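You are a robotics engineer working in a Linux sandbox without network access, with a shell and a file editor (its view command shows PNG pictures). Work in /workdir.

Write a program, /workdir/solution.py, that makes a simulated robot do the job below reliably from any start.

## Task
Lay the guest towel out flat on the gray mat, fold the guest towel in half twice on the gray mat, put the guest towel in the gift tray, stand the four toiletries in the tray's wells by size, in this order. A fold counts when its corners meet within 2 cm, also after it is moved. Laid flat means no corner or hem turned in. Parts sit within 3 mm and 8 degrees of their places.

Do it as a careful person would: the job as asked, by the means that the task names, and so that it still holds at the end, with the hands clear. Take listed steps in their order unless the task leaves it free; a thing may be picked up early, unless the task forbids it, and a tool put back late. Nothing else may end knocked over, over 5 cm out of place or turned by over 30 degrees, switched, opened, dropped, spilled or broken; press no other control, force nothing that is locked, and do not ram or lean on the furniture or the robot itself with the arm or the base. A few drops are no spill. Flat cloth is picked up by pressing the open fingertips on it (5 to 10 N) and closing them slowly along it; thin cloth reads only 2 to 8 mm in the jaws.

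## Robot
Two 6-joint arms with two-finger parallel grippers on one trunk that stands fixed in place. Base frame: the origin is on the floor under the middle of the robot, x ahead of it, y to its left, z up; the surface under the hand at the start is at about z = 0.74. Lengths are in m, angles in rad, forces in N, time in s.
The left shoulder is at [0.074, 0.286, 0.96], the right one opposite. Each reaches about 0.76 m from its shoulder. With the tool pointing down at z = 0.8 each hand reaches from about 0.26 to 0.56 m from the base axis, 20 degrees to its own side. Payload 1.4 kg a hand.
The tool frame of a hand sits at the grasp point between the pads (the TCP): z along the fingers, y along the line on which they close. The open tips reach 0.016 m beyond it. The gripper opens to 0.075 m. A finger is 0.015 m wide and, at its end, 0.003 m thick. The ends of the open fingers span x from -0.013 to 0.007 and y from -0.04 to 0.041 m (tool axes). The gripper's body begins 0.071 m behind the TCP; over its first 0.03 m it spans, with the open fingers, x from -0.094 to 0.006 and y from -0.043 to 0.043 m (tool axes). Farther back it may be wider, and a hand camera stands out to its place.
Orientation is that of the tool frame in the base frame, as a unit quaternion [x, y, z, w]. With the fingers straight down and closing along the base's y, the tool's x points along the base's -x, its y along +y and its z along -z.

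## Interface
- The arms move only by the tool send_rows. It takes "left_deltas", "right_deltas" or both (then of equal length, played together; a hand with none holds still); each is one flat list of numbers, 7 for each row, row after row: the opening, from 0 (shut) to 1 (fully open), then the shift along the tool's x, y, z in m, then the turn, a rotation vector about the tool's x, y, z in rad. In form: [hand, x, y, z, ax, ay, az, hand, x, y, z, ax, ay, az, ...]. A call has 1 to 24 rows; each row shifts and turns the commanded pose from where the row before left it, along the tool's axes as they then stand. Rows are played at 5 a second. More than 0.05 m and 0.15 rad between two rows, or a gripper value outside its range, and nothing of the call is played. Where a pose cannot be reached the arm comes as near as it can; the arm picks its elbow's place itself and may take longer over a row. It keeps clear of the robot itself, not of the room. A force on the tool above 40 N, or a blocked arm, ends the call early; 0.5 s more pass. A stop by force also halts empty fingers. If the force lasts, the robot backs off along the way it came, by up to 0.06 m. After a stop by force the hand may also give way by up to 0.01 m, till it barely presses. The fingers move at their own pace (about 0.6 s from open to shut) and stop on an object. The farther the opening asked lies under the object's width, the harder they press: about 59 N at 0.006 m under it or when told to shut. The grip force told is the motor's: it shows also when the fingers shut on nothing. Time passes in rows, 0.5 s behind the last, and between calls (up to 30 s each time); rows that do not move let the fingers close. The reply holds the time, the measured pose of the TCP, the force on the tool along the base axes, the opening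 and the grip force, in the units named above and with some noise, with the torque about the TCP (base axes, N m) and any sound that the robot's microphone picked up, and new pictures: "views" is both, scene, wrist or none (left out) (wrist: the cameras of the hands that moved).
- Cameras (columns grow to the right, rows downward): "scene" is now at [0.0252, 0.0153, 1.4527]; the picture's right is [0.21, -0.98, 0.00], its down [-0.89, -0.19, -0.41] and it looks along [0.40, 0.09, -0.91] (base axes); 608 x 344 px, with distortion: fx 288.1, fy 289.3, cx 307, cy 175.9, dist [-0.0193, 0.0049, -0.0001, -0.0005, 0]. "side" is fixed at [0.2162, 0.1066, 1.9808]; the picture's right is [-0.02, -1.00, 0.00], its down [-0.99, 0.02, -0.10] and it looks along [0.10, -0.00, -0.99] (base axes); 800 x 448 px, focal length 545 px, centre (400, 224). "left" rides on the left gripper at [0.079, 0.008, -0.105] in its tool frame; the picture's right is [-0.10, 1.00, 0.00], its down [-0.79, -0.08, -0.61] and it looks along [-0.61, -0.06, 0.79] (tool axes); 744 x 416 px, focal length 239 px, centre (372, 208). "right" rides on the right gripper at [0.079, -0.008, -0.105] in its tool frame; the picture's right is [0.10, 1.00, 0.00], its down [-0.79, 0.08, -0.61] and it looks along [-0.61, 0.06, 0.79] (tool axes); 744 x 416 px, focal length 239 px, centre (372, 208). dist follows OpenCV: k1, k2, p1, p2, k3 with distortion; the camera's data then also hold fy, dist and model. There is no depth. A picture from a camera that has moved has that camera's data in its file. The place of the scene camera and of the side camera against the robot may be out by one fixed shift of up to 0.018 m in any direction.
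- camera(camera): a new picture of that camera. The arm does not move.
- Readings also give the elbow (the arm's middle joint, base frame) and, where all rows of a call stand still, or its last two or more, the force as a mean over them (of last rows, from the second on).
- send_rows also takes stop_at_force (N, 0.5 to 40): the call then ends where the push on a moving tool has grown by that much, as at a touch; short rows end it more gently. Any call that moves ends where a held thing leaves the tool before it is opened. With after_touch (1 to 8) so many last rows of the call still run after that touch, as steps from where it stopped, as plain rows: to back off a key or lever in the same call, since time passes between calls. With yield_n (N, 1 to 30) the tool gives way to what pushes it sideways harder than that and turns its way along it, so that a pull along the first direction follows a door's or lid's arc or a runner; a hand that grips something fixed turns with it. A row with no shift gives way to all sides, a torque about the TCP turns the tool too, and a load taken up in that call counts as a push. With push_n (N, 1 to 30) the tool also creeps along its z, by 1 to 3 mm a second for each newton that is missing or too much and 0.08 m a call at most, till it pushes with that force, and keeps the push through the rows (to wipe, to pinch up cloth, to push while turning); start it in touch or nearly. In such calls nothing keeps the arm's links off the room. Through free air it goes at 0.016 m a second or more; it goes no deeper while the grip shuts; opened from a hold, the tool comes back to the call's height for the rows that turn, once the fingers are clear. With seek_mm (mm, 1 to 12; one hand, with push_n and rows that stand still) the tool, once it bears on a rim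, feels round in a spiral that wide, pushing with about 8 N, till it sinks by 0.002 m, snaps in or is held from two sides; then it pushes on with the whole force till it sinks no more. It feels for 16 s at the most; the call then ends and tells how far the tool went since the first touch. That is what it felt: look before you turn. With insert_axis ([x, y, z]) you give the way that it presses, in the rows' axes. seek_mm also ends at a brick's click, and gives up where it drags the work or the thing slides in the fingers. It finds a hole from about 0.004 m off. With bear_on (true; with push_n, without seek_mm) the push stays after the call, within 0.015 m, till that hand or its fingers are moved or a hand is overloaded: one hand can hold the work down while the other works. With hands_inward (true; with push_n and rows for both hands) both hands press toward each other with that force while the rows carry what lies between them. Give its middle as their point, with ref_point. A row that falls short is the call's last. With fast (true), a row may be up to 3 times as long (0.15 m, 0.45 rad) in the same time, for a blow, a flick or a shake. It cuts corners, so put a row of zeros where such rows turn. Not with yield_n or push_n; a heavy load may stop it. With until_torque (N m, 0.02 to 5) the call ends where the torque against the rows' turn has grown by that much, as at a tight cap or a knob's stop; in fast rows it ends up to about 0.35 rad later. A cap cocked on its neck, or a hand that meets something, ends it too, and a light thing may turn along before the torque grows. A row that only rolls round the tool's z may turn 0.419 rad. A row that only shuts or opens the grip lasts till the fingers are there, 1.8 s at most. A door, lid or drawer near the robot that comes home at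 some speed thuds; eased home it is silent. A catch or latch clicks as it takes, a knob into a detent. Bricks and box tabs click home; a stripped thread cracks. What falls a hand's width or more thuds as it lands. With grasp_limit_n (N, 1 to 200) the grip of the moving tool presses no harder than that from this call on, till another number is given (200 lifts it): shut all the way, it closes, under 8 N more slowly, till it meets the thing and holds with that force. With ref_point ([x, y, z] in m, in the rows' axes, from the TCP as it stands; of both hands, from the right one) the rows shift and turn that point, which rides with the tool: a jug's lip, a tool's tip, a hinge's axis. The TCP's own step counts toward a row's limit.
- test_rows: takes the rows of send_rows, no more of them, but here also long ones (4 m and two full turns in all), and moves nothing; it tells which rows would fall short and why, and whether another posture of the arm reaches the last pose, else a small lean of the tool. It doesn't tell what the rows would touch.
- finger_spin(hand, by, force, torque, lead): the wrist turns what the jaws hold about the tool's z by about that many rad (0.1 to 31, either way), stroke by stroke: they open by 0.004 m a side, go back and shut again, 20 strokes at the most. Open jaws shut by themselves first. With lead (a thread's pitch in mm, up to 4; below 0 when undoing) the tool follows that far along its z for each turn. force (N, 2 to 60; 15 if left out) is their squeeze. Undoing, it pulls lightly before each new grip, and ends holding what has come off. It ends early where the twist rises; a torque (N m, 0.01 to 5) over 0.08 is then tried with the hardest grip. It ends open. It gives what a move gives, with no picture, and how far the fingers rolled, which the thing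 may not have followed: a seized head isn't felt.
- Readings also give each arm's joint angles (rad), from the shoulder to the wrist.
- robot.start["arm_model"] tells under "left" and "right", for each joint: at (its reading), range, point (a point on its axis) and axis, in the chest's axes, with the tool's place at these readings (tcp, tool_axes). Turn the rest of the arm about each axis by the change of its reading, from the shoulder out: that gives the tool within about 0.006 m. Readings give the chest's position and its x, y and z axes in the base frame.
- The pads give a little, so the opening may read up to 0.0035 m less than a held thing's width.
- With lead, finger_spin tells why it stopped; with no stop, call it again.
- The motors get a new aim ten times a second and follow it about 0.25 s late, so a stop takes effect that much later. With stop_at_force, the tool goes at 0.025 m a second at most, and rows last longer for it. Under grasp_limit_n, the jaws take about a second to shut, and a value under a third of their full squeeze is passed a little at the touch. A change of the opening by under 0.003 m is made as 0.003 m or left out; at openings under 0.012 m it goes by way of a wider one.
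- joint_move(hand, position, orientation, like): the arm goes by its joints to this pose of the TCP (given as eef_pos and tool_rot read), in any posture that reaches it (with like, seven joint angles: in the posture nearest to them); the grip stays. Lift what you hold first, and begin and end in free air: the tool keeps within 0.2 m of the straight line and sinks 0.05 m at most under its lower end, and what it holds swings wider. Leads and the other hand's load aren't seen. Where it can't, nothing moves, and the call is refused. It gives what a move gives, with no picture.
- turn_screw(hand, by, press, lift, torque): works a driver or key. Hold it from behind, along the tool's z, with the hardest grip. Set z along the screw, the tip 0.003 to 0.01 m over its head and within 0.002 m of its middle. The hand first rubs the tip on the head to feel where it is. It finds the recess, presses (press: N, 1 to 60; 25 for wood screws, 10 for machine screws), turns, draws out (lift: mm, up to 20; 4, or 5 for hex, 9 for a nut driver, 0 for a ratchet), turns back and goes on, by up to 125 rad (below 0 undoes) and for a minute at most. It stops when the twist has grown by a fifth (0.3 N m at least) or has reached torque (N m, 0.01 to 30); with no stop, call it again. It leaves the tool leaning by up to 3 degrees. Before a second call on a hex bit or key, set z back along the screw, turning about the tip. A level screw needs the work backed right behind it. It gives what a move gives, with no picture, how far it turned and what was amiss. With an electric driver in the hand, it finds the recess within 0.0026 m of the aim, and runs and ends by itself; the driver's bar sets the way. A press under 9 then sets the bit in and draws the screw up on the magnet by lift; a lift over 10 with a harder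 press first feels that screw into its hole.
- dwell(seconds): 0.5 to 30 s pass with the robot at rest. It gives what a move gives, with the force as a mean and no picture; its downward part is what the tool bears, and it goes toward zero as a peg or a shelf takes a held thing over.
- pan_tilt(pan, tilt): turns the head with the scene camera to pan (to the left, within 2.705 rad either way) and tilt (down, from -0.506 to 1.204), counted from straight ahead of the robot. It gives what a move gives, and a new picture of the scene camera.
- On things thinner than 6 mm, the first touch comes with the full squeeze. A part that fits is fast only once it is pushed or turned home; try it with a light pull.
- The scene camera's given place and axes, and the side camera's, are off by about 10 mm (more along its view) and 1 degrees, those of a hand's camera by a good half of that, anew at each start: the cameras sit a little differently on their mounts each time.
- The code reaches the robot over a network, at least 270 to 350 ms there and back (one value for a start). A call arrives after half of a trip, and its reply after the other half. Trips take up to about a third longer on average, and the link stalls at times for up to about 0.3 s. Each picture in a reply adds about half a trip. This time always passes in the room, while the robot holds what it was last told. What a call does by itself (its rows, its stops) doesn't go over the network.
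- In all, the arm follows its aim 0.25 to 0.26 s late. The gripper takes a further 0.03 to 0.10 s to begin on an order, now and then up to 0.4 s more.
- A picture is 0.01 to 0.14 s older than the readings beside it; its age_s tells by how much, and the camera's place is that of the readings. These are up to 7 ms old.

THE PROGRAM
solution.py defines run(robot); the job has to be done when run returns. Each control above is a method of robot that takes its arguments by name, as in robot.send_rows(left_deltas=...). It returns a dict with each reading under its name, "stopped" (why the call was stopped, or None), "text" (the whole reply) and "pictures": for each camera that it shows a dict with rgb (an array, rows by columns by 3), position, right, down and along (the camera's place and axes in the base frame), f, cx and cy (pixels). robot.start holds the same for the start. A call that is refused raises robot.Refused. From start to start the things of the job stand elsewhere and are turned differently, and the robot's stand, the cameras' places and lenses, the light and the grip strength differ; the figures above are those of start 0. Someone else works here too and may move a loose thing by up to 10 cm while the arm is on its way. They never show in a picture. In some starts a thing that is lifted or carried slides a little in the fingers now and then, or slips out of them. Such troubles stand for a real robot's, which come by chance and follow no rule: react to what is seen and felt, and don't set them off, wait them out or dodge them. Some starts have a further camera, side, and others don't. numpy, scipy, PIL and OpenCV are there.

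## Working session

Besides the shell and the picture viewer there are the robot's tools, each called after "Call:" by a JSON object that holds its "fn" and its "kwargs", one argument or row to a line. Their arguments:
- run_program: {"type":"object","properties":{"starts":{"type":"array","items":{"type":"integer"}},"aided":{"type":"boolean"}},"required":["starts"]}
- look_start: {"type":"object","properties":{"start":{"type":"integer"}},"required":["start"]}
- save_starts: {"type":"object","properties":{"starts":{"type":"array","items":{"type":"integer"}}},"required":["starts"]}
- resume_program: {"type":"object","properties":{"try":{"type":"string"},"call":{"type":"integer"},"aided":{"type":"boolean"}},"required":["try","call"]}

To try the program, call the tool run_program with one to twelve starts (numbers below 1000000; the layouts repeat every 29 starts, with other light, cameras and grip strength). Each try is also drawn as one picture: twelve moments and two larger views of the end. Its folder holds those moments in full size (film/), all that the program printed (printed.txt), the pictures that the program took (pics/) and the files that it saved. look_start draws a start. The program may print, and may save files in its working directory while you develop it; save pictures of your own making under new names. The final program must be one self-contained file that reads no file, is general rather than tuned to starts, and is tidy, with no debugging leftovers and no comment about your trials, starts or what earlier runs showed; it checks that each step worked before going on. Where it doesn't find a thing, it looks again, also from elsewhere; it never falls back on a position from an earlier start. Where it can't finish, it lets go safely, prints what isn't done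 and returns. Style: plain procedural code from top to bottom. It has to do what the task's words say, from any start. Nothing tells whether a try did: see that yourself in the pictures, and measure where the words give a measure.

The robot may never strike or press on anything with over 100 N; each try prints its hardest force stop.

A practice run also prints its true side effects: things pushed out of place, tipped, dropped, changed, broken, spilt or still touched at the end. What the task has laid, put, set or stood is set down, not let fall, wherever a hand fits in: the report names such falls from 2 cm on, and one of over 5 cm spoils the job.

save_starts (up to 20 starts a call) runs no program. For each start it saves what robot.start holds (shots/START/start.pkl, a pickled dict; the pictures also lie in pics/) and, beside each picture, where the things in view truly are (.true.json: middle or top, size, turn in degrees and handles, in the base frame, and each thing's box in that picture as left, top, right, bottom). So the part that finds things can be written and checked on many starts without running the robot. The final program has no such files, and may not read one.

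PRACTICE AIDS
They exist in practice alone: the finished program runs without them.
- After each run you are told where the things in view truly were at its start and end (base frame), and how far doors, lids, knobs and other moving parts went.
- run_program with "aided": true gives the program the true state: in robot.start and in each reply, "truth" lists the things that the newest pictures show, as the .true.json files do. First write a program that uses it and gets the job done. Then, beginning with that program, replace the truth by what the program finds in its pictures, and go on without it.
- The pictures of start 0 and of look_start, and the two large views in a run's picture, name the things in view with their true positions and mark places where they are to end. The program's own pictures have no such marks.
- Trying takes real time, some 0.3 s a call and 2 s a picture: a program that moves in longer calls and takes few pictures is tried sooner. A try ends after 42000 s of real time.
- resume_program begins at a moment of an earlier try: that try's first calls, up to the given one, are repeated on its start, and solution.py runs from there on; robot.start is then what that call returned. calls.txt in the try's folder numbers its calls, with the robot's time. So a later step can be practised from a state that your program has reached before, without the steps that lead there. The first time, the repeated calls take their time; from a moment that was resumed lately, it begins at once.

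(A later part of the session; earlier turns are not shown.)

```bash
cd /workdir; grep -vE '^  #' runs/022_start13/log.txt | grep -vE '\] (tray|well) ' | cut -c1-200 | head -120
```

```text
[14] survey True [ 0.3982 -0.0642  4.7064] {'name': 'gift tray', 'centre': [0.401, -0.06, 0.762], 'size': [0.254, 0.24, 0.024], 'yaw': -90.0, 'tilt': 0, 'foot_top_z': [0.75, 0.774]}
[14] stock [ 0.3981 -0.0635  4.7099] [('pot', 'off [-0.1 -3.5 -1. ] tilt 0/0'), ('tube', 'off [-6.8 -2.9  0. ] tilt 0/0'), ('balm', 'off [ 1.2 -4.  -0.5] tilt 0/0'), ('vial', 'off [-3.9  0.1  1.5] til
[14] plan pot 0.25 right 0.1 [ 0.4795 -0.1508  0.7565]
[14] pick pot right 0.1 1.0471975511965976 0.09
[23] close pot 1.34 0.87 off [-2.6 -1.8  3.2] tilt 0/0
[23] pick pot right 0.1 1.0471975511965976 0.34
[26] close pot 1.22 0.84 off [-4.  -1.   4.3] tilt 0/0
[35] gripped 0.0498 24.1 [ 0.0013 -0.0003 -0.0009]
[35] held pot [0.0032 0.0008 0.0389] [-0.1031 -0.0002 -0.9947] 0.69 0.7 off [-3.5 -1.   4.3] tilt 0/0
[35] bring 0.8225299750083319 14
[42] held pot [0.0041 0.0006 0.0402] [-0.1308  0.0008 -0.9914] 0.76 0.78 off [-4.5 -4.5 -5.1] tilt 2/1
[45] held pot [0.0043 0.0005 0.0408] [-0.1508  0.0005 -0.9886] 0.77 0.78 off [-3.8 -5.2 -4.5] tilt 3/0
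[48] held pot [0.0052 0.0004 0.0402] [-0.1654  0.0035 -0.9862] 0.79 0.79 off [-4.5 -5.2 -4.5] tilt 1/2
[53] sunk [ 0.0025  0.0014 -0.003 ] [-3.7, -1.8, 9.6] TRUE [1.2 1.2] z 0.755 tilt 0
[57] in well pot [ 0.005   0.0016 -0.0046] 0.6806654196952285 TRUE [1.2 0.2] z 0.755 tilt 0
[57] DONE pot
[57] plan tube 0.13 right 0.0 [ 0.3585 -0.1511  0.7565]
[57] pick tube right 0.0 0.7853981633974483 0.03
[61] close tube 0.94 0.76 off [-3.4 -2.7  4.2] tilt 0/0
[61] pick tube right 0.0 1.0471975511965976 0.0
[64] close tube 0.98 0.78 off [-5.  -1.4  2.6] tilt 1/0
[73] gripped 0.0357 24.2 [-0.0009 -0.0004 -0.0008]
[73] held tube [-0.0013  0.0013  0.045 ] [ 0.0052 -0.002  -1.    ] 0.75 0.78 off [-4.4 -1.1  2.8] tilt 1/0
[73] bring 0.8282367909384442 13
[79] held tube [-0.0001  0.0007  0.0446] [ 0.0052 -0.0037 -1.    ] 0.78 0.76 off [-5.1 -4.6 -0.3] tilt 1/0
[82] held tube [0.0004 0.001  0.0441] [ 0.0016 -0.004  -1.    ] 0.78 0.76 off [-5.9 -3.8 -0. ] tilt 0/0
[87] sunk [-0.0008 -0.0019 -0.    ] [1.6, 1.5, 8.0] TRUE [-0.9 -0.8] z 0.755 tilt 0
[92] in well tube [-0.0008 -0.0019  0.0024] 0.6061322083349945 TRUE [-0.9 -0.8] z 0.755 tilt 0
[92] DONE tube
[92] plan vial 1.55 right 0.9 [0.24   0.11   0.7413]
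[92] pick vial right 0.9 4.71238898038469 0.55
[97] close vial 1.18 0.75 off [-5.5 -4.7 -0.9] tilt 87/91
[97] pick vial right 0.9 4.71238898038469 0.66
[102] close vial 1.17 0.81 off [-4.7 -6.1  0.1] tilt 84/91
[111] gripped 0.0278 25.0 [ 0.0008 -0.0004 -0.0013]
[111] held vial [ 0.0297 -0.0002  0.0314] [-0.7692 -0.0065 -0.639 ] 0.71 0.75 off [-3.3 -6.   1.3] tilt 83/91
[111] bring 0.8494439065374983 27
[127] held vial [0.0282 0.0022 0.0335] [-0.772  -0.0154 -0.6354] 0.62 0.67 off [-4.4  4.2  5.7] tilt 1/7
[137] AGAIN vial
[154] stock [ 0.3995 -0.0605  4.6928] [('pot', 'off [-7.  -3.4 13. ] tilt 0/0'), ('balm', 'off [ 1.1 -4.  -0.5] tilt 0/0'), ('vial', 'off [ 2.2 -2.2  1.5] tilt 0/0'), ('tube', 'off [ -7.3 -10.7  14. ]
[154] plan vial 0.68 right 0.30000000000000004 [ 0.416  -0.1491  0.7565]
[154] pick vial right 0.30000000000000004 1.0471975511965976 0.19
[159] close vial 1.18 0.63 off [-2.1 -0.9 -1.4] tilt 1/0
[159] pick vial right 0.30000000000000004 1.0471975511965976 0.19
[162] close vial 1.18 0.64 off [-3.6  1.9 -1.9] tilt 1/0
[171] gripped 0.028 21.6 [ 0.0002  0.0022 -0.0009]
[171] held vial [0.0117 0.0015 0.0419] [-0.2859 -0.0038 -0.9583] 0.56 0.58 off [-3.7  2.  -0.2] tilt 1/0
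[171] bring 0.829021578624303 16
[179] held vial [0.0138 0.0009 0.0402] [-0.2902  0.001  -0.957 ] 0.54 0.55 off [-3.  -2.9 -2.6] tilt 0/1
[182] held vial [0.0136 0.0008 0.0403] [-0.2873  0.0023 -0.9579] 0.59 0.59 off [-3.6 -1.9 -3.3] tilt 1/1
[185] held vial [0.0133 0.0009 0.0403] [-0.2829  0.0026 -0.9592] 0.59 0.59 off [-3.1 -2.4 -2.7] tilt 0/0
[189] sunk [0.0007 0.0001 0.0108] [-4.0, -1.8, 9.2] TRUE [-3.4 -0.5] z 0.769 tilt 3
[191] held vial [0.0149 0.0011 0.0387] [-0.3073 -0.0037 -0.9516] 0.56 0.6 off [-4.8 -2.9 -2.4] tilt 2/4
[194] held vial [0.0151 0.0012 0.0391] [-0.3222 -0.0082 -0.9466] 0.59 0.6 off [-4.2 -2.7 -2.1] tilt 1/3
[197] held vial [0.0151 0.0015 0.0389] [-0.3336 -0.0098 -0.9427] 0.6 0.61 off [-3.4 -1.8 -2.4] tilt 1/1
[201] sunk [0.0027 0.0016 0.0102] [-2.9, -1.8, 8.7] TRUE [-0.4  0.5] z 0.766 tilt 8
[204] held vial [0.02   0.0018 0.0366] [-0.483  -0.0212 -0.8753] 0.46 0.6 off [-3.6 -1.5 -2.6] tilt 10/9
[207] held vial [0.0189 0.0014 0.0372] [-0.4778 -0.024  -0.8781] 0.63 0.63 off [-2.4 -2.9 -1.7] tilt 2/1
[211] sunk [0.0019 0.0017 0.0106] [-1.4, -0.4, 8.5] TRUE [-2.4  0.5] z 0.766 tilt 9
[214] held vial [0.0248 0.0021 0.0339] [-0.6313 -0.0282 -0.775 ] 0.54 0.67 off [-2.5 -2.5 -2.6] tilt 13/10
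[217] held vial [0.0238 0.0021 0.0339] [-0.631 -0.035 -0.775] 0.65 0.66 off [-0.9 -2.  -0.9] tilt 4/1
[220] held vial [0.024  0.0026 0.0337] [-0.6316 -0.0357 -0.7745] 0.63 0.63 off [-0.9 -2.4 -0.6] tilt 1/2
[224] sunk [0.0079 0.0039 0.0081] [0.7, 0.3, 5.1] TRUE [2.6 1.5] z 0.763 tilt 12
[226] held vial [0.0264 0.0024 0.0296] [-0.635  -0.0245 -0.7721] 0.49 0.52 off [-5.3 -3.6  0.9] tilt 1/14
[229] bring 0.8513430401283137 17
[237] held vial [0.025  0.0019 0.0307] [-0.6137 -0.005  -0.7895] 0.37 0.66 off [-4.8 -1.6  2.7] tilt 36/50
[247] AGAIN vial
[265] stock [ 0.3995 -0.0604  4.6912] [('pot', 'off [-8.  -2.5 13. ] tilt 0/0'), ('balm', 'off [ 0.5 -3.5 -0.5] tilt 0/0'), ('vial', 'off [ -6.9 -18.   21.5] tilt 0/90'), ('tube', 'off [ -7.2 -11.7  1
[265] plan vial 0.85 right 0.2 [ 0.4159 -0.1479  0.7565]
[265] pick vial right 0.2 1.0471975511965976 0.22
[269] close vial 0.96 0.74 off [-19.8 -28.8  17.5] tilt 29/90
[269] pick vial right 0.2 1.5707963267948966 0.76
[273] close vial 1.03 0.69 off [-3.2  5.5 -1.2] tilt 90/90
[273] pick vial right 0.2 1.0471975511965976 22.67
[273] AGAIN vial
[293] stock [ 0.3996 -0.0604  4.6919] [('pot', 'off [-7.9 -2.5 13. ] tilt 0/0'), ('balm', 'off [ 0.6 -3.5 -0.5] tilt 0/0'), ('vial', 'off [ -6.9 -18.   21.5] tilt 0/90'), ('tube', 'off [ -7.7 -11.1  1
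[293] plan vial 0.87 right 0.4 [ 0.4159 -0.1479  0.7565]
[293] pick vial right 0.4 1.0471975511965976 0.22
[297] close vial 1.01 0.71 off [-25.4 -33.7  16.3] tilt 30/90
[297] pick vial right 0.4 1.5707963267948966 0.46
[301] close vial 1.17 0.62 off [-3.4  7.7  1.4] tilt 90/90
[301] pick vial right 0.4 1.0471975511965976 22.68
[301] AGAIN vial
[320] stock [ 0.3996 -0.0604  4.6917] [('pot', 'off [-7.7 -2.7 13. ] tilt 0/0'), ('balm', 'off [ 0.7 -3.5 -0.5] tilt 0/0'), ('vial', 'off [ -6.6 -18.   21.5] tilt 0/90'), ('tube', 'off [ -7.3 -10.8  1
[320] plan vial 0.9 right 0.30000000000000004 [ 0.4159 -0.1479  0.7565]
[320] pick vial right 0.30000000000000004 1.0471975511965976 0.22
[325] close vial 0.97 0.75 off [-22.1 -31.8  18.4] tilt 31/90
[325] pick vial right 0.30000000000000004 1.5707963267948966 0.91
[329] close vial 1.09 0.69 off [-2.5  5.5  0.6] tilt 90/90
[329] pick vial right 0.30000000000000004 1.0471975511965976 22.68
[329] AGAIN vial
[348] stock [ 0.3997 -0.0604  4.693 ] [('pot', 'off [-7.5 -1.7 13. ] tilt 0/0'), ('balm', 'off [ 1.8 -5.8 -0.5] tilt 0/0'), ('vial', 'off [ -6.9 -17.5  21.6] tilt 0/90'), ('tube', 'off [ -8.5 -10.6  1
[348] plan vial 0.73 right 0.4 [ 0.4159 -0.1479  0.7565]
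[348] pick vial right 0.4 1.0471975511965976 0.22
[353] close vial 1.0 0.7 off [-21.  -37.6  17.4] tilt 28/90
[353] pick vial right 0.4 0.7853981633974483 11.72
[353] AGAIN vial
[372] stock [ 0.3996 -0.0605  4.692 ] [('pot', 'off [-7.4 -1.4 13. ] tilt 0/0'), ('balm', 'off [ 1.8 -5.6 -0.5] tilt 0/0'), ('vial', 'off [ -9.9 -18.3  21.5] tilt 0/90'), ('tube', 'off [ -7. -11.  14.
[372] plan vial 0.8 right 0.30000000000000004 [ 0.4159 -0.1479  0.7565]
[372] pick vial right 0.30000000000000004 1.0471975511965976 0.21
[376] close vial 0.99 0.76 off [-21.9 -34.5  18.5] tilt 29/90
[376] pick vial right 0.30000000000000004 1.5707963267948966 1.05
[380] close vial 1.1 0.71 off [-2.8  6.3  0.3] tilt 90/90
[380] pick vial right 0.30000000000000004 1.0471975511965976 22.68
[380] AGAIN vial
[399] stock [ 0.3996 -0.0604  4.6926] [('pot', 'off [-7.4 -2.3 13. ] tilt 0/0'), ('balm', 'off [ 0.9 -3.3 -0.5] tilt 0/0'), ('vial', 'off [ -9.5 -18.8  21.5] tilt 0/90'), ('tube', 'off [ -6.9 -11.1  1
[399] plan balm 0.27 right 0.0 [ 0.3041 -0.1439  0.7565]
[399] pick balm right 0.0 0.7853981633974483 0.0
[403] close balm 1.36 1.05 off [-2.7 -2.6  3.9] tilt 0/0
[403] pick balm right 0.0 0.7853981633974483 0.0
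[407] close balm 1.28 0.99 off [-3.3 -1.4  3.2] tilt 0/0
[415] gripped 0.0205 24.1 [ 0.0002  0.0007 -0.0002]
[415] held balm [0.0003 0.0003 0.0501] [ 0.0076  0.0115 -0.9999] 0.79 0.81 off [-3.  -1.6  2.9] tilt 1/1
[415] bring 0.8175 14
[421] held balm [-0.0144  0.0005  0.0454] [ 0.3359  0.0042 -0.9419] 0.47 0.86 off [-0.6 -2.7  5.8] tilt 23/22
[421] bring 0.8395 24
[436] held balm [-0.0149 -0.0006  0.0471] [ 0.3239 -0.0061 -0.9461] 0.43 0.88 off [-5.8 -3.5  0.5] tilt 19/19
[446] AGAIN balm
[463] stock [ 0.4017 -0.061   4.7003] [('pot', 'off [-6.7 -1.9 13. ] tilt 0/0'), ('balm', 'off [ 3.2 -2.9  0.8] tilt 0/0'), ('vial', 'off [ -9.5 -18.8  21.5] tilt 0/90'), ('tube', 'off [ -8.6 -11.1  1
[463] plan balm 0.92 right 0.30000000000000004 [ 0.3082 -0.1452  0.7565]
```

```bash
cd /workdir; for n in 54 83; do echo "== $n"; grep -vE '^  #' runs/022_start$n/log.txt | cut -c1-170 | head -56; done
```

```text
== 54
[14] survey True [0.4539 0.0304 3.569 ] {'name': 'gift tray', 'centre': [0.454, 0.032, 0.762], 'size': [0.254, 0.24, 0.024], 'yaw': -155.0, 'tilt': 0, 'foot_top_z': [0.75
[14] stock [0.454  0.0305 3.5737] [('pot', 'off [ 0.5 -1.  -1. ] tilt 0/0'), ('tube', 'off [-4.3 -0.2  0. ] tilt 0/0'), ('balm', 'off [-0.  -3.6  1.1] tilt 90/90'), ('via
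[14] plan pot 0.1 right 0.1 [ 0.4094 -0.0798  0.7565]
[14] pick pot right 0.1 1.0471975511965976 0.01
[22] close pot 1.33 0.92 off [-0.9  2.3  1.5] tilt 0/0
[22] pick pot right 0.1 1.5707963267948966 0.05
[26] close pot 1.08 0.85 off [-4.   3.7  2.3] tilt 0/0
[34] gripped 0.0499 25.1 [-0.0002  0.0008 -0.0006]
[34] held pot [0.0036 0.0003 0.0388] [-0.1119  0.0008 -0.9937] 0.74 0.74 off [-3.5  4.1  2.6] tilt 1/0
[34] bring 0.8123467131684979 11
[40] held pot [0.0046 0.0005 0.0383] [-0.1191 -0.0037 -0.9929] 0.72 0.72 off [-2.7  0.3 -2.6] tilt 1/2
[40] tray [-0.0027 -0.0018 -0.0098 -0.0008  0.0002 -0.0045] [[33.     32.9514]]
[40] well [0.0042 0.0003 0.0113] [0.004 0.009 1.   ] TRUE [ 1.6 -2.4] z 0.786 tilt 2
[43] held pot [0.0042 0.0005 0.0382] [-0.1182 -0.0047 -0.993 ] 0.73 0.73 off [-2.8  1.7 -2.2] tilt 1/1
[43] tray [-0.0011 -0.0002 -0.0085 -0.0003 -0.0004 -0.0019] [[16. 13.]]
[43] tray [-0.0011 -0.0006 -0.0076  0.0003 -0.0004  0.0004] [[16. 12.]]
[43] bring 0.8172729106251061 9
[49] held pot [0.0049 0.0005 0.0363] [-0.1032 -0.0008 -0.9947] 0.74 0.74 off [-2.6  1.4  4.6] tilt 1/1
[58] AGAIN pot
[62] stock [0.4539 0.0305 3.5732] [('pot', 'off [-1.6 -3.2 -1. ] tilt 0/0'), ('tube', 'off [-6.3 -3.5 -0. ] tilt 0/0'), ('balm', 'off [-0.1 -3.6  1.1] tilt 90/90'), ('via
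[62] plan pot 0.08 right 0.1 [ 0.4057 -0.0811  0.7565]
[62] pick pot right 0.1 0.7853981633974483 0.01
[66] close pot 1.24 0.46 off [ 4.9 26.9  2.8] tilt 87/0
[66] pick pot right 0.1 5.759586531581287 22.6
[66] AGAIN pot
[71] stock [0.4539 0.0306 3.5736] [('pot', 'off [-0.6 -2.9 -1. ] tilt 0/0'), ('tube', 'off [-3.6 -2.9  0. ] tilt 0/0'), ('balm', 'off [-0.1 -3.6  1.1] tilt 90/90'), ('via
[71] plan pot 0.08 right 0.1 [ 0.4057 -0.0811  0.7565]
[71] pick pot right 0.1 0.7853981633974483 0.01
[75] close pot 1.32 0.92 off [-0.9  0.2  2.1] tilt 0/0
[75] pick pot right 0.1 0.7853981633974483 0.01
[79] close pot 1.25 0.86 off [-2.8  1.5  2.6] tilt 0/0
[87] gripped 0.0499 25.5 [ 0.0007 -0.0001 -0.0008]
[87] held pot [0.0037 0.0004 0.0384] [-0.1011 -0.0001 -0.9949] 0.74 0.74 off [-2.9  1.1  3.1] tilt 0/0
[87] bring 0.8119773384375706 9
[93] held pot [0.0038 0.0006 0.0403] [-0.0962 -0.0008 -0.9954] 0.7 0.73 off [-2.9 -0.8 -2.1] tilt 1/1
[93] tray [-0.0008 -0.001  -0.0044 -0.0003  0.0001 -0.002 ] [[28. 25.]]
[93] tray [-0.0003 -0.0008  0.0053  0.0003 -0.0004 -0.0001] [[27.     23.8623]]
[93] bring 0.8285299750083319 9
[99] held pot [0.0037 0.0005 0.0384] [-0.1109 -0.0008 -0.9938] 0.73 0.73 off [-2.2  0.9  4. ] tilt 1/1
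[108] AGAIN pot
[111] stock [0.454  0.0306 3.5737] [('pot', 'off [-0.6 -2.2 -1. ] tilt 0/0'), ('tube', 'off [-7.  -0.9  0. ] tilt 0/0'), ('balm', 'off [-0.1 -3.6  1.1] tilt 90/90'), ('vi
[111] plan pot 0.08 right 0.1 [ 0.4057 -0.0811  0.7565]
[111] pick pot right 0.1 0.7853981633974483 0.01
[116] close pot 1.38 0.93 off [-0.6  0.5  0.2] tilt 0/0
[116] pick pot right 0.1 0.7853981633974483 0.01
[120] close pot 1.3 0.88 off [-2.   1.7  0.7] tilt 0/0
[129] gripped 0.0496 24.6 [ 0.002   0.0006 -0.0007]
[129] held pot [0.0059 0.0003 0.0373] [-0.1095  0.0014 -0.994 ] 0.68 0.69 off [-2.2  0.6  2.3] tilt 0/0
[129] bring 0.8065299750083319 9
[134] held pot [0.0065 0.001  0.0375] [-0.0974  0.0007 -0.9952] 0.72 0.74 off [-3.  -0.4 -2.3] tilt 1/1
[134] tray [-0.0004 -0.0009 -0.005  -0.0008  0.0005 -0.0031] [[34. 33.]]
[134] well [ 0.001  -0.0015  0.0106] [-0.0117 -0.0007  0.9999] TRUE [-2.4 -4.4] z 0.785 tilt 1
[138] held pot [0.0058 0.0002 0.0375] [-0.0923  0.0001 -0.9957] 0.7 0.72 off [-2.6 -0.6 -2.5] tilt 0/0
[138] tray [ 0.0005 -0.0013 -0.0061 -0.0002 -0.0009 -0.002 ] [[19. 16.]]
[138] tray [ 0.0006 -0.0021 -0.006   0.0005 -0.0009  0.0002] [[19. 17.]]
[138] bring 0.817906827187173 9
== 83
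[14] survey True [0.4545 0.0302 3.5677] {'name': 'gift tray', 'centre': [0.454, 0.032, 0.762], 'size': [0.254, 0.24, 0.024], 'yaw': -155.0, 'tilt': 0, 'foot_top_z': [0.75
[14] stock [0.4547 0.0298 3.5735] [('pot', 'off [ 1.5 -1.9 -1. ] tilt 0/0'), ('tube', 'off [-4. -2.  0.] tilt 0/0'), ('balm', 'off [-0.8 -4.9  1.1] tilt 90/90'), ('vial',
[14] plan pot 0.1 right 0.1 [ 0.4098 -0.0799  0.7565]
[14] pick pot right 0.1 1.0471975511965976 0.01
[22] close pot 1.3 0.9 off [-1.6  0.9  1.8] tilt 0/0
[22] pick pot right 0.1 1.5707963267948966 0.05
[26] close pot 1.08 0.79 off [-3.5  2.4  2.6] tilt 0/0
[34] gripped 0.0498 24.0 [-0.0005  0.0003 -0.0007]
[34] held pot [0.0032 0.0004 0.0387] [-0.111  -0.0001 -0.9938] 0.74 0.75 off [-4.4  2.7  3.1] tilt 1/0
[34] bring 0.812332034033461 11
[40] held pot [0.0043 0.0005 0.0382] [-0.1155 -0.002  -0.9933] 0.7 0.71 off [-2.5 -1.6 -2.3] tilt 0/1
[40] tray [-0.0037 -0.0008 -0.007  -0.0019  0.001  -0.0067] [[54. 54.]]
[40] well [ 0.0052 -0.0002  0.0119] [0.0027 0.0073 1.    ] TRUE [ 1.6 -0.4] z 0.785 tilt 1
[43] held pot [0.0043 0.0008 0.0383] [-0.1202 -0.0015 -0.9928] 0.73 0.73 off [-3.8 -1.2 -2.2] tilt 1/1
[43] tray [-0.0019 -0.0023 -0.0127 -0.0011  0.0004 -0.0033] [[38. 35.]]
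[43] well [0.0013 0.0007 0.0011] [0.0112 0.0149 0.9998] TRUE [-3.4 -1.4] z 0.775 tilt 1
[47] held pot [0.0044 0.0006 0.0383] [-0.118  -0.0014 -0.993 ] 0.69 0.69 off [-3.6 -0.9 -1.3] tilt 1/1
[47] tray [ 0.0018  0.0046  0.0205 -0.0013 -0.0001 -0.0059] [[48.    46.552]]
[47] well [-0.0059 -0.0056 -0.0027] [0.0064 0.0109 0.9999] TRUE [-7.4 -4.4] z 0.77 tilt 1
[50] held pot [0.0043 0.0008 0.0384] [-0.1191 -0.0022 -0.9929] 0.71 0.71 off [-3.7 -1.1 -3.1] tilt 1/3
[50] tray [-0.0001 -0.0029 -0.011  -0.0018  0.0003 -0.0067] [[50. 49.]]
[50] well [0.0048 0.004  0.0031] [-0.0083 -0.008   0.9999] TRUE [1.6 2.6] z 0.776 tilt 3
[54] held pot [0.0045 0.0007 0.0381] [-0.1189 -0.0019 -0.9929] 0.69 0.7 off [-3.  -1.7 -2.1] tilt 0/2
[54] tray [ 0.0002  0.0023  0.0106 -0.0017  0.0005 -0.0059] [[56.     52.1313]]
[54] well [-0.0033 -0.0025 -0.0011] [ 0.0023 -0.0002  1.    ] TRUE [-5.4 -1.4] z 0.771 tilt 2
[57] held pot [0.0044 0.0008 0.0381] [-0.1225 -0.0026 -0.9925] 0.72 0.72 off [-3.5 -1.3 -2.6] tilt 0/2
[57] tray [-0.0006 -0.0023 -0.0136 -0.0017  0.0004 -0.0051] [[45. 45.]]
[57] well [0.0033 0.0025 0.0013] [-0.002  -0.0008  1.    ] TRUE [-0.4  1.6] z 0.774 tilt 2
[60] held pot [0.0045 0.0006 0.0384] [-0.1211 -0.001  -0.9926] 0.71 0.71 off [-3.  -0.5 -1.2] tilt 0/2
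[60] tray [ 0.0002  0.0031  0.0141 -0.0014  0.0003 -0.0055] [[53.     51.0875]]
[60] well [-0.0042 -0.0032 -0.0024] [0.0061 0.004  1.    ] TRUE [-6.4 -2.4] z 0.77 tilt 2
[63] held pot [0.0044 0.0007 0.0383] [-0.1214 -0.0003 -0.9926] 0.72 0.72 off [-4.1 -0.9 -2.1] tilt 0/2
[63] tray [-0.0006 -0.0034 -0.0116 -0.0015  0.     -0.0059] [[46. 45.]]
[63] well [0.0028 0.0032 0.0027] [-0.0028  0.0004  1.    ] TRUE [-0.4  1.6] z 0.776 tilt 2
[68] sunk [ 0.0019  0.0035 -0.0022] [0.5, -0.3, 8.9] TRUE [-1.4  1.6] z 0.755 tilt 0
[71] tray [ 0.0013  0.0035  0.0119 -0.0017  0.0012 -0.0046] [[116.     110.0435]]
[71] in well pot [ 0.0014  0.0014 -0.0014] 0.7978859876227973 TRUE [-1.4  1.6] z 0.755 tilt 0
[71] DONE pot
[71] plan tube 0.11 left 0.0 [0.357  0.0309 0.7565]
[75] pick tube left 0.0 5.235987755982989 0.0
[79] close tube 0.93 0.8 off [-0.4 -3.2  4.6] tilt 1/0
[79] pick tube left 0.0 5.235987755982989 0.0
[82] close tube 0.91 0.8 off [-0.3 -3.5  3.8] tilt 1/0
[90] gripped 0.0357 24.3 [-0.0007  0.0004 -0.0011]
[90] held tube [-0.0022 -0.0011  0.0455] [ 0.0176 -0.0018 -0.9998] 0.81 0.81 off [-1.  -5.2  3.3] tilt 2/1
[90] bring 0.8194242648762455 8
[96] held tube [-0.002  -0.0009  0.0456] [ 0.016  -0.0023 -0.9999] 0.8 0.8 off [-0.6 -3.7  2. ] tilt 2/1
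[96] tray [ 0.0033 -0.0024  0.0079  0.0014  0.0041 -0.008 ] [[138.     136.9738]]
[96] well [ 0.     -0.0003  0.0089] [-0.0208  0.0168  0.9996] TRUE [-0.8  0.9] z 0.782 tilt 1
[98] held tube [-0.0016 -0.0008  0.0452] [ 0.0097 -0.0031 -0.9999] 0.8 0.8 off [-0.3 -2.9  2. ] tilt 0/1
[98] tray [-0.0006  0.0003  0.     -0.0002  0.0035 -0.0017] [[102.      99.6442]]
[98] well [-0.0007  0.0007  0.0031] [-0.     -0.0044  1.    ] TRUE [-0.8  0.9] z 0.775 tilt 1
[103] sunk [-0.0007  0.0009 -0.0001] [1.3, -1.9, 9.0] TRUE [-0.8  0.9] z 0.755 tilt 1
[106] tray [ 0.0004  0.0006  0.0003  0.001   0.0059 -0.0028] [[132.     126.6979]]
[106] in well tube [-0.0012  0.0013  0.0016] 0.5941531884496623 TRUE [-0.8  1.9] z 0.755 tilt 0
[106] DONE tube
```

```bash
cd /workdir; grep -vE '^  #' runs/022_start83/log.txt | cut -c1-150 | sed -n 57,90p; echo == 47; grep -vE '^  #' runs/022_start47/log.txt | grep -vE '\] (held|pick) ' | cut -c1-150 | head -70
```

```text
[106] plan vial 2.09 right -0.8 [ 0.34 -0.15  0.75]
[111] pick vial right -0.8 1.3089969389957472 1.1
[115] close vial 0.94 0.51 off [-3.7 30.5 -8.2] tilt 100/90
[115] pick vial right -0.8 4.71238898038469 23.08
[115] AGAIN vial
[135] stock [0.4546 0.0299 3.5723] [('pot', 'off [-7.3 -1.1 13. ] tilt 0/0'), ('balm', 'off [-0.8 -4.9  1.1] tilt 90/90'), ('vial', 'off [ 2.1 -0.8  0
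[135] plan vial 2.09 right -0.8 [ 0.34 -0.15  0.75]
[135] pick vial right -0.8 1.3089969389957472 1.09
[140] close vial 0.96 0.48 off [-4.4 28.7 -7.2] tilt 100/90
[140] pick vial right -0.8 4.71238898038469 22.99
[140] AGAIN vial
[158] stock [0.4545 0.0299 3.5714] [('pot', 'off [-7.2 -0.6 13. ] tilt 0/0'), ('balm', 'off [-0.5 -4.6  1.1] tilt 90/90'), ('vial', 'off [-0.5 -0.6  0
[158] plan vial 2.09 right -0.8 [ 0.34 -0.15  0.75]
[158] pick vial right -0.8 1.3089969389957472 1.09
[164] close vial 0.95 0.49 off [-4.  30.3 -7.7] tilt 100/90
[164] pick vial right -0.8 4.71238898038469 23.03
[164] AGAIN vial
[184] stock [0.4544 0.03   3.5735] [('pot', 'off [-7.5 -0.5 13. ] tilt 0/0'), ('balm', 'off [-0.8 -4.7  1.1] tilt 90/90'), ('vial', 'off [-0.8 -0.7  0
[184] plan vial 2.09 right -0.8 [ 0.34 -0.15  0.75]
[184] pick vial right -0.8 1.3089969389957472 1.09
[188] close vial 0.95 0.18 off [16.8  5.5  1.1] tilt 94/90
[188] AGAIN vial
[208] stock [0.4543 0.0299 3.573 ] [('pot', 'off [-4.4 -0.8 13. ] tilt 0/0'), ('balm', 'off [-1.8 -2.7  1.1] tilt 90/90'), ('vial', 'off [ 1.8 -1.1  0
[208] plan vial 2.01 right 0.9 [ 0.34 -0.15  0.75]
[208] pick vial right 0.9 4.71238898038469 1.12
[212] close vial 1.15 0.84 off [-5.8 -2.9 -1. ] tilt 87/90
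[212] pick vial right 0.9 5.235987755982989 11.61
[212] AGAIN vial
[230] stock [0.4544 0.03   3.5726] [('pot', 'off [-7.2  0.  13. ] tilt 0/0'), ('balm', 'off [-0.3 -4.2  1.1] tilt 90/90'), ('vial', 'off [-0.3 -0.2  0
[230] plan vial 2.08 right -0.8 [ 0.34 -0.15  0.75]
[230] pick vial right -0.8 1.3089969389957472 1.09
[236] close vial 0.95 0.5 off [-4.  29.4 -7.6] tilt 100/90
[236] pick vial right -0.8 4.71238898038469 23.04
[236] AGAIN vial
== 47
[14] survey True [0.5054 0.0382 3.2525] {'name': 'gift tray', 'centre': [0.506, 0.043, 0.762], 'size': [0.254, 0.24, 0.024], 'yaw': -173.0, 'tilt': 0,
[14] stock [0.5052 0.0379 3.2554] [('pot', 'off [ 0.5 -4.2 -1. ] tilt 0/0'), ('tube', 'off [-7.8 -7.4  0. ] tilt 0/0'), ('balm', 'off [ 1.1 -6.9 -0.5]
[14] plan pot 0.19 right 0.1 [ 0.4287 -0.0526  0.7565]
[24] close pot 1.29 0.91 off [-2.  -3.2 -1.1] tilt 0/0
[28] close pot 1.18 0.81 off [-3.3 -2.4 -0.6] tilt 0/0
[36] gripped 0.0499 24.8 [0.0003 0.0004 0.0013]
[36] bring 0.8145299750083319 8
[41] tray [-0.0021 -0.0022 -0.0078 -0.0011  0.0001 -0.0029] [[40. 39.]]
[41] well [0.0016 0.0019 0.0107] [ 0.0016 -0.0063  1.    ] TRUE [-1.4 -0.3] z 0.786 tilt 0
[44] tray [-0.0006 -0.0012 -0.0051 -0.0006  0.0008 -0.0009] [[26. 26.]]
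[44] tray [-0.0017 -0.0028 -0.016  -0.0002  0.0013  0.0007] [[29.     27.1896]]
[44] bring 0.8177985302782902 7
[60] AGAIN pot
[63] stock [0.5051 0.0378 3.2561] [('pot', 'off [ 3.5 -5.3 -1. ] tilt 0/0'), ('tube', 'off [-7.8 -7.4  0. ] tilt 0/0'), ('balm', 'off [ 1.1 -6.9 -0.5]
[63] plan pot 0.17 right 0.1 [ 0.4259 -0.0542  0.7565]
[68] close pot 1.26 0.91 off [-2.  -5.4 -3.4] tilt 0/0
[72] close pot 1.14 0.85 off [-3.3 -2.4 -2.8] tilt 0/0
[80] gripped 0.0493 25.0 [-0.0004 -0.0017 -0.0016]
[80] bring 0.8116165531115572 7
[88] AGAIN pot
[91] stock [0.5051 0.0377 3.2564] [('pot', 'off [ 0.4 -4.1 -1. ] tilt 0/0'), ('tube', 'off [-8.6 -4.8  0. ] tilt 0/0'), ('balm', 'off [ 1.1 -6.9 -0.5]
[91] plan pot 0.27 right 0.1 [ 0.4259 -0.0542  0.7565]
[96] close pot 1.25 0.87 off [-1.8 -3.4 -2.8] tilt 0/0
[100] close pot 1.11 0.81 off [-3.4 -1.5 -2.6] tilt 0/0
[109] gripped 0.0499 25.3 [ 0.0012  0.0002 -0.0002]
[109] bring 0.8133514433339518 9
[115] tray [-0.002   0.0013  0.0023 -0.0007  0.0001 -0.0017] [[42. 41.]]
[115] well [0.0037 0.0013 0.0118] [-0.0045 -0.0136  0.9999] TRUE [-0.4 -1.3] z 0.786 tilt 1
[119] tray [-0.0004 -0.0008 -0.0036 -0.0004  0.0005 -0.0008] [[23. 21.]]
[119] tray [ 0.0013  0.0018  0.0098 -0.0011  0.0003 -0.0031] [[46.     41.8959]]
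[119] well [-0.0044 -0.0018  0.0032] [ 0.0012 -0.0007  1.    ] TRUE [-6.4 -3.3] z 0.778 tilt 0
[123] tray [-0.0014 -0.0019 -0.0119 -0.0009  0.0012 -0.0014] [[30. 29.]]
[123] tray [-0.0022 -0.004  -0.018  -0.0003  0.0006 -0.0004] [[31. 29.]]
[123] bring 0.813459845571174 7
[138] AGAIN pot
[141] stock [0.5051 0.0379 3.2558] [('pot', 'off [ 2.5 -5.3 -1. ] tilt 0/0'), ('tube', 'off [-8.6 -4.8  0. ] tilt 0/0'), ('balm', 'off [ 1.1 -6.9 -0.5
[141] plan pot 0.17 right 0.1 [ 0.4262 -0.0521  0.7565]
[145] close pot 1.27 0.89 off [-2.3 -5.6 -3.2] tilt 0/0
[149] close pot 1.15 0.85 off [-3.2 -2.8 -2.7] tilt 0/0
[157] gripped 0.0499 21.4 [-0.      0.0008  0.0002]
[157] bring 0.813185042336113 7
[162] tray [ 0.0002 -0.0034 -0.0127 -0.001  -0.0008 -0.0031] [[44. 44.]]
[162] well [0.0036 0.0022 0.0069] [-0.0267 -0.0192  0.9995] TRUE [-0.4 -0.3] z 0.781 tilt 3
[165] tray [-0.0021  0.0001 -0.0055 -0.0004  0.0003 -0.0009] [[31. 29.]]
[165] tray [-0.0026 -0.0006 -0.0093 -0.0002  0.0004 -0.    ] [[31. 29.]]
[165] bring 0.8215836155113532 7
[180] AGAIN pot
[183] stock [0.5052 0.0379 3.2564] [('pot', 'off [ 2.3 -6.  -1. ] tilt 0/0'), ('tube', 'off [-8.6 -4.8  0. ] tilt 0/0'), ('balm', 'off [ 1.1 -6.9 -0.5
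[183] plan pot 0.16 right 0.1 [ 0.4253 -0.0545  0.7565]
[188] close pot 1.27 0.89 off [-2.4 -4.8 -3.4] tilt 0/0
[191] close pot 1.12 0.87 off [-3.1 -3.1 -3.4] tilt 0/0
[199] gripped 0.0499 25.6 [ 0.0008 -0.0013  0.001 ]
[199] bring 0.8132911944084266 7
[204] tray [-0.0014  0.0005 -0.001  -0.0006 -0.0008 -0.0024] [[40. 40.]]
[204] well [0.0036 0.0019 0.0048] [-0.0151  0.0003  0.9999] TRUE [-1.4 -0.3] z 0.78 tilt 1
[207] tray [ 0.0006 -0.0013 -0.0055 -0.0004 -0.0002 -0.0011] [[28. 27.]]
[207] tray [ 0.0001 -0.0024 -0.0111 -0.0001 -0.0003 -0.0004] [[29. 27.]]
[207] bring 0.8237414782343214 7
[222] AGAIN pot
[226] stock [0.5051 0.038  3.2566] [('pot', 'off [ 2.3 -7.  -1. ] tilt 0/0'), ('tube', 'off [-8.6 -4.8  0. ] tilt 0/0'), ('balm', 'off [ 1.1 -6.9 -0.5
[226] plan pot 0.16 right 0.1 [ 0.4239 -0.0539  0.7565]
[230] close pot 1.27 0.9 off [-2.4 -4.3 -3.3] tilt 0/0
[234] close pot 1.15 0.85 off [-3.5 -1.9 -2.6] tilt 0/0
[243] gripped 0.0499 24.6 [ 0.0019 -0.0013  0.0007]
[243] bring 0.8145299750083319 7
[248] tray [ 0.0002 -0.0009 -0.0027 -0.0006 -0.0002 -0.0016] [[35. 34.]]
[248] well [-0.0002 -0.0013  0.0073] [-0.0053  0.0018  1.    ] TRUE [-5.4 -3.3] z 0.783 tilt 0
[251] tray [-0.0003 -0.0008 -0.0058 -0.0001 -0.0005 -0.0006] [[33. 31.]]
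[251] well [ 0.0008 -0.0008 -0.0002] [-0.0028 -0.0004  1.    ] TRUE [-4.4 -3.3] z 0.775 tilt 0
[256] sunk [0.004  0.0023 0.008 ] [2.2, 1.8, 7.0] TRUE [-2.4 -1.3] z 0.764 tilt 9
```

```bash
cd /workdir; echo == 73; grep -vE '^  #' runs/022_start73/log.txt | grep -vE '\] (pick|tray) ' | cut -c1-150 | sed -n 1,75p;  echo == 57; grep -vE '^  #' runs/022_start57/log.txt | grep -vE '\] (pick|held) ' | cut -c1-130 | head -60
```

```text
== 73
[14] survey True [0.5043 0.0333 4.7097] {'name': 'gift tray', 'centre': [0.501, 0.04, 0.762], 'size': [0.254, 0.24, 0.024], 'yaw': -90.0, 'tilt': 0, '
[14] stock [0.5043 0.0333 4.7093] [('pot', 'off [ 6.7 -5.  -1. ] tilt 0/0'), ('tube', 'off [-0.  -7.6  0. ] tilt 0/0'), ('balm', 'off [ 6.3 -7.7 -0.5]
[14] plan pot 1.56 right 0.6000000000000001 [ 0.5859 -0.0531  0.7565]
[22] close pot 1.1 0.78 off [ 3.1 -5.9  0.9] tilt 0/0
[27] close pot 1.04 0.69 off [ 1.3 -4.6  1.1] tilt 1/0
[35] gripped 0.0497 20.6 [ 0.0004  0.0005 -0.0003]
[35] held pot [ 0.0171 -0.      0.0329] [-0.5691 -0.0042 -0.8223] 0.78 0.78 off [ 0.3 -4.9  2.2] tilt 1/0
[35] bring 0.8228866601265094 15
[42] held pot [0.0178 0.0001 0.0327] [-0.5733 -0.0051 -0.8193] 0.73 0.73 off [ 1.5 -5.7 -8.1] tilt 1/1
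[42] well [-0.     -0.0016  0.02  ] [0.0137 0.0057 0.9999] TRUE [-1.8 -1.8] z 0.792 tilt 1
[45] held pot [0.0182 0.0001 0.0321] [-0.5736 -0.0053 -0.8191] 0.75 0.75 off [-1.  -5.1 -8.8] tilt 1/1
[45] well [-0.0014 -0.0023  0.0004] [0.0095 0.0055 0.9999] TRUE [-1.8 -1.8] z 0.772 tilt 1
[48] held pot [0.0181 0.0002 0.0321] [-0.5734 -0.0042 -0.8193] 0.76 0.76 off [-0.8 -5.4 -8.4] tilt 1/1
[48] well [-0.0004 -0.0015 -0.0013] [0.0092 0.0027 1.    ] TRUE [-0.8 -0.8] z 0.771 tilt 1
[53] sunk [ 0.0005 -0.0005 -0.0012] [-0.9, -1.5, 9.7] TRUE [ 0.2 -0.8] z 0.755 tilt 0
[56] in well pot [ 0.0047  0.0018 -0.0038] 0.5955018129980474 TRUE [0.2 0.2] z 0.755 tilt 0
[56] DONE pot
[56] plan tube 0.83 left 0.4 [ 0.4639 -0.0506  0.7565]
[63] close tube 0.88 0.76 off [ 4.  -5.2 -0.5] tilt 1/0
[67] close tube 0.86 0.7 off [ 4.4 -5.7 -1.5] tilt 1/0
[76] gripped 0.0359 25.2 [ 0.0004 -0.0007 -0.0003]
[76] held tube [0.0131 0.0002 0.0444] [-0.371   0.0003 -0.9286] 0.66 0.73 off [ 5.6 -6.6 -2.5] tilt 2/0
[76] bring 0.8316667877426174 12
[82] held tube [0.0125 0.0003 0.0455] [-0.3716 -0.0017 -0.9284] 0.67 0.73 off [ 5.3 -9.1  1.2] tilt 1/1
[82] well [-0.0003  0.0016  0.0063] [-0.0221  0.0134  0.9997] TRUE [-1.9  3.2] z 0.78 tilt 1
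[85] held tube [0.0131 0.0002 0.0453] [-0.3741 -0.0016 -0.9274] 0.68 0.73 off [ 5.2 -8.8  1.9] tilt 0/2
[85] well [0.0001 0.0004 0.0006] [-0.003  -0.0002  1.    ] TRUE [-0.9  1.2] z 0.774 tilt 2
[90] sunk [-0.0007  0.0012  0.0107] [3.0, -2.7, 10.0] TRUE [-1.9  2.2] z 0.767 tilt 6
[92] held tube [ 0.0145 -0.0001  0.044 ] [-0.4113  0.001  -0.9115] 0.69 0.76 off [ 4.7 -9.3  2.1] tilt 3/6
[92] well [-0.0038  0.0039 -0.0031] [ 0.036  -0.0324  0.9988] TRUE [-2.9  4.2] z 0.768 tilt 6
[96] held tube [0.0144 0.     0.0445] [-0.4206  0.0018 -0.9072] 0.66 0.73 off [ 6.  -9.8  2.3] tilt 2/5
[96] well [-0.0025  0.0016 -0.0046] [ 0.0218 -0.0173  0.9996] TRUE [-2.9  2.2] z 0.768 tilt 5
[99] held tube [ 0.0149 -0.0001  0.0442] [-0.4268  0.0015 -0.9044] 0.66 0.69 off [ 5.1 -9.8  1.7] tilt 1/3
[99] well [ 0.0001 -0.0008  0.0022] [ 0.0101 -0.0091  0.9999] TRUE [0.1 0.2] z 0.775 tilt 3
[103] sunk [ 0.0005 -0.0013 -0.0034] [-6.6, 6.4, 9.2] TRUE [0.1 0.2] z 0.755 tilt 2
[106] in well tube [-0.0015  0.0011 -0.0007] 0.5228087915375517 TRUE [0.1 0.2] z 0.755 tilt 0
[106] DONE tube
[106] plan vial 0.92 right 0.4 [ 0.5259 -0.0537  0.7565]
[114] close vial 1.23 0.82 off [ 1.9 -4.7  0.7] tilt 1/0
[118] close vial 1.04 0.76 off [ 1.2 -3.2  1.3] tilt 1/0
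[127] gripped 0.0278 25.2 [ 0.0006  0.0011 -0.0002]
[127] held vial [ 0.0142 -0.0002  0.0424] [-0.3831 -0.0057 -0.9237] 0.67 0.67 off [ 1.7 -2.9  2.2] tilt 1/0
[127] bring 0.8534736340359826 11
[132] held vial [0.0156 0.0004 0.0422] [-0.3907 -0.0045 -0.9205] 0.58 0.58 off [ 2.6 -6.8 -7.2] tilt 0/0
[132] well [0.0021 0.0001 0.0125] [ 0.0073 -0.0032  1.    ] TRUE [ 0.1 -1.8] z 0.788 tilt 0
[135] held vial [0.0144 0.0004 0.043 ] [-0.3866 -0.0041 -0.9222] 0.58 0.58 off [ 2.3 -3.7 -7.6] tilt 0/0
[135] well [ 0.0019  0.0018 -0.0016] [-0.0005 -0.0001  1.    ] TRUE [-0.9 -3.8] z 0.775 tilt 0
[138] held vial [0.0148 0.0004 0.0429] [-0.387  -0.0054 -0.9221] 0.58 0.58 off [ 2.2 -4.6 -6.7] tilt 0/0
[138] well [-0.0015 -0.0037 -0.0035] [0.0041 0.     1.    ] TRUE [-3.9 -4.8] z 0.772 tilt 0
[141] held vial [0.0147 0.0001 0.0425] [-0.3872 -0.0047 -0.922 ] 0.6 0.6 off [ 1.6 -4.1 -7.4] tilt 1/1
[141] well [0.0047 0.0009 0.005 ] [-0.0085 -0.0053  1.    ] TRUE [ 1.1 -0.8] z 0.78 tilt 1
[143] held vial [0.0141 0.0003 0.0434] [-0.3825 -0.0069 -0.9239] 0.62 0.62 off [ 2.  -3.9 -6.6] tilt 0/1
[143] well [-0.0034 -0.0009 -0.0061] [ 0.0039 -0.0007  1.    ] TRUE [-5.9 -2.8] z 0.77 tilt 1
[146] held vial [0.0144 0.0007 0.0428] [-0.3834 -0.0062 -0.9235] 0.58 0.58 off [ 2.  -4.6 -6.5] tilt 1/0
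[146] well [0.0041 0.0036 0.0024] [-0.0089 -0.0085  0.9999] TRUE [-0.9  0.2] z 0.779 tilt 0
[149] held vial [0.0147 0.0004 0.0426] [-0.3854 -0.005  -0.9227] 0.62 0.62 off [ 2.1 -4.  -6.3] tilt 1/1
[149] well [-0.0049 -0.002  -0.0017] [0.0097 0.0035 0.9999] TRUE [-6.9 -3.8] z 0.774 tilt 1
[152] held vial [0.0144 0.0003 0.043 ] [-0.3841 -0.0039 -0.9233] 0.58 0.58 off [ 2.5 -3.8 -7.9] tilt 1/0
[152] well [0.0044 0.0031 0.0037] [-0.01    0.0022  0.9999] TRUE [-0.9 -1.8] z 0.78 tilt 0
[155] held vial [0.0142 0.0005 0.0427] [-0.3831 -0.0058 -0.9237] 0.62 0.62 off [ 3.4 -5.9 -6.1] tilt 1/1
[155] well [-0.0053 -0.0033 -0.0053] [0.0079 0.0088 0.9999] TRUE [-7.9 -4.8] z 0.771 tilt 1
[158] held vial [0.0152 0.0006 0.0427] [-0.3889 -0.0062 -0.9213] 0.59 0.59 off [ 2.4 -6.1 -7.8] tilt 0/1
[158] well [0.0058 0.004  0.0049] [-0.0053 -0.0005  1.    ] TRUE [ 1.1 -0.8] z 0.782 tilt 1
[161] held vial [0.0142 0.0002 0.0431] [-0.3843 -0.0026 -0.9232] 0.63 0.63 off [ 2.8 -5.4 -6.1] tilt 0/1
[161] well [-0.0055 -0.005  -0.0049] [0.003 0.006 1.   ] TRUE [-7.9 -6.8] z 0.771 tilt 1
[164] held vial [0.0151 0.0004 0.0426] [-0.3887 -0.003  -0.9214] 0.59 0.59 off [ 2.5 -4.6 -7.6] tilt 0/1
[164] well [0.0067 0.0016 0.0046] [-0.0071  0.0021  1.    ] TRUE [ 1.1 -1.8] z 0.781 tilt 1
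[166] bring 0.8331473168718754 15
[175] held vial [0.0131 0.0006 0.0437] [-0.3837 -0.0077 -0.9234] 0.63 0.63 off [6.3 4.5 2. ] tilt 9/7
[187] AGAIN vial
[204] stock [0.5046 0.0335 4.71  ] [('pot', 'off [-0.5 -6.2 13. ] tilt 0/0'), ('balm', 'off [ 6.3 -7.7 -0.5] tilt 0/0'), ('vial', 'off [ 9.7 -4.7  1.5
[204] plan vial 2.07 left 0.5 [ 0.5243 -0.0527  0.7565]
[207] close vial 1.04 0.59 off [ 7.4 -7.5 -4.4] tilt 0/0
[211] close vial 1.01 0.61 off [ 7.7 -8.7 -3.7] tilt 0/0
[219] gripped 0.0278 25.5 [ 0.0003 -0.0006 -0.0002]
== 57
[14] survey True [0.4504 0.0259 2.9318] {'name': 'gift tray', 'centre': [0.451, 0.03, 0.762], 'size': [0.254, 0.24, 0.024], 'yaw':
[14] stock [0.4504 0.0256 2.9323] [('pot', 'off [-0.4 -4.2 -1. ] tilt 0/0'), ('tube', 'off [-1.5 -2.7  0. ] tilt 0/0'), ('balm', '
[14] plan pot 0.09 right 0.1 [ 0.3491 -0.0362  0.7565]
[23] close pot 1.26 0.84 off [-2.  -4.1 -1.1] tilt 0/0
[26] close pot 1.1 0.83 off [-2.3 -3.1 -1.4] tilt 0/0
[35] gripped 0.0496 21.1 [ 0.0014 -0.     -0.0009]
[35] bring 0.8115712549976234 9
[40] tray [-0.0039  0.001   0.0034 -0.0013 -0.0015 -0.0035] [[47.     44.1933]]
[40] well [ 0.0044 -0.0005  0.0141] [-0.0117 -0.0003  0.9999] TRUE [ 2.3 -0.9] z 0.787 tilt 1
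[44] tray [-0.0041  0.002   0.0024 -0.0005 -0.0002 -0.0015] [[37.     34.2502]]
[44] well [ 0.0023 -0.0021 -0.    ] [0.0042 0.0054 1.    ] TRUE [-1.7 -1.9] z 0.774 tilt 0
[47] tray [-0.0004 -0.0007 -0.0024 -0.0002  0.0002 -0.0003] [[37.     34.8358]]
[47] well [ 0.0011 -0.0002 -0.0012] [0.0034 0.0038 1.    ] TRUE [-3.7  0.1] z 0.773 tilt 0
[51] sunk [0.0017 0.0004 0.0117] [-0.2, -0.7, 8.4] TRUE [-3.7 -0.9] z 0.768 tilt 3
[54] tray [-0.0007  0.0005  0.0004 -0.0002  0.0002 -0.0003] [[37.     34.5609]]
[54] well [-0.0008 -0.0015 -0.0014] [0.0469 0.0285 0.9985] TRUE [-4.7 -0.9] z 0.772 tilt 4
[57] tray [ 0.0007 -0.0003 -0.0006  0.0002  0.0003  0.0005] [[38.     35.1625]]
[57] well [-0.0043 -0.001  -0.0026] [0.0267 0.0085 0.9996] TRUE [-7.7 -0.9] z 0.771 tilt 2
[60] tray [ 0.0012 -0.0003 -0.0001  0.      0.0012  0.0005] [[39.     37.4799]]
[60] well [-0.0014  0.002   0.001 ] [0.0193 0.0043 0.9998] TRUE [-4.7  1.1] z 0.775 tilt 1
[63] tray [ 0.001  -0.001  -0.0027  0.0001  0.0016  0.0009] [[40.     37.8076]]
[63] well [-0.0012  0.0003  0.0006] [ 0.0056 -0.0002  1.    ] TRUE [-4.7  0.1] z 0.775 tilt 1
[67] sunk [-0.0003  0.001   0.0112] [1.1, 0.1, 9.0] TRUE [-3.7  0.1] z 0.768 tilt 3
[70] tray [ 0.0011 -0.0002  0.0006 -0.0007  0.0007 -0.001 ] [[40.    38.388]]
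[70] well [-0.0037 -0.001   0.0016] [0.0502 0.0233 0.9985] TRUE [-4.7 -0.9] z 0.774 tilt 4
[73] tray [ 0.0006  0.0003  0.0019 -0.0006 -0.0003 -0.0014] [[42.     40.4414]]
[73] well [-0.0009 -0.0004 -0.0033] [0.0192 0.0083 0.9998] TRUE [-1.7 -0.9] z 0.77 tilt 1
[77] sunk [-0.0001 -0.0004 -0.002 ] [1.7, 0.6, 9.0] TRUE [-0.7 -0.9] z 0.755 tilt 0
[80] tray [ 0.0024 -0.0012 -0.0018 -0.      0.0003 -0.0061] [[122.     116.5429]]
[80] in well pot [ 0.0003  0.0001 -0.0015] 0.7248411861044464 TRUE [-1.7 -0.9] z 0.755 tilt 0
[80] DONE pot
[80] plan tube 0.02 left 0.1 [0.3718 0.0812 0.7565]
[88] close tube 0.82 0.75 off [ 0.5 -3.6  1.9] tilt 1/0
[92] close tube 0.73 0.78 off [ 1.3 -4.3  0.1] tilt 1/0
[100] gripped 0.0362 21.8 [ 0.0008 -0.0014  0.0011]
[100] bring 0.8205299750083319 9
[106] tray [ 0.0057  0.0002  0.0049  0.001   0.001  -0.0092] [[174.     166.1742]]
[106] well [-0.0065  0.0003  0.008 ] [0.0058 0.0106 0.9999] TRUE [-7.6 -0.2] z 0.781 tilt 1
[109] tray [-0.0003 -0.0003 -0.0004  0.0009  0.0006 -0.009 ] [[174.     169.8248]]
[109] well [-0.0001 -0.0011  0.001 ] [-0.0026  0.0051  1.    ] TRUE [-0.6 -1.2] z 0.774 tilt 1
[113] sunk [-0.0007 -0.0007 -0.0019] [-4.0, 2.9, 10.5] TRUE [-1.6 -1.2] z 0.755 tilt 1
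[118] tray [-0.0004  0.0003 -0.0005  0.0018  0.0019 -0.0084] [[184.     179.0405]]
[118] in well tube [-0.0011  0.0001  0.0003] 0.5997489668333011 TRUE [-1.6 -1.2] z 0.755 tilt 0
[118] DONE tube
[118] plan vial 0.31 right 0.1 [0.3649 0.0243 0.7565]
[126] close vial 1.23 0.76 off [-2.4 -5.3 -1.7] tilt 0/0
[129] close vial 1.21 0.78 off [-3.  -3.1 -1.9] tilt 0/0
[138] gripped 0.0278 21.2 [ 0.002   0.0005 -0.0014]
[138] bring 0.8450299750083319 14
[144] tray [-0.0052 -0.0006 -0.0004 -0.0015  0.0004 -0.0076] [[112.     106.9329]]
[144] well [0.0046 0.0001 0.0115] [-0.0065 -0.0024  1.    ] TRUE [ 3.5 -1.5] z 0.787 tilt 1
[147] tray [-0.0024  0.0006 -0.0027 -0.0011 -0.0002 -0.0053] [[105.      97.2191]]
[147] well [ 0.0038 -0.0028 -0.0013] [-0.0102  0.0042  0.9999] TRUE [ 1.5 -3.5] z 0.774 tilt 1
[149] tray [ 0.0005  0.0004  0.0038 -0.0017 -0.0016 -0.0069] [[103.      96.3703]]
[149] well [ 0.0019 -0.0001  0.0007] [-0.004  -0.0014  1.    ] TRUE [ 0.5 -1.5] z 0.776 tilt 1
[154] sunk [-0.0002  0.0002 -0.0035] [0.3, 0.4, 11.2] TRUE [-1.5 -1.5] z 0.755 tilt 1
[157] tray [ 0.0013  0.0004  0.0007 -0.0006 -0.0009 -0.0068] [[117.     107.1471]]
[157] in well vial [ 0.     -0.0008 -0.0019] 0.5360770609079867 TRUE [-0.5 -1.5] z 0.755 tilt 0
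[157] DONE vial
[157] plan balm 0.9 left 0.30000000000000004 [0.3817 0.1345 0.7565]
```

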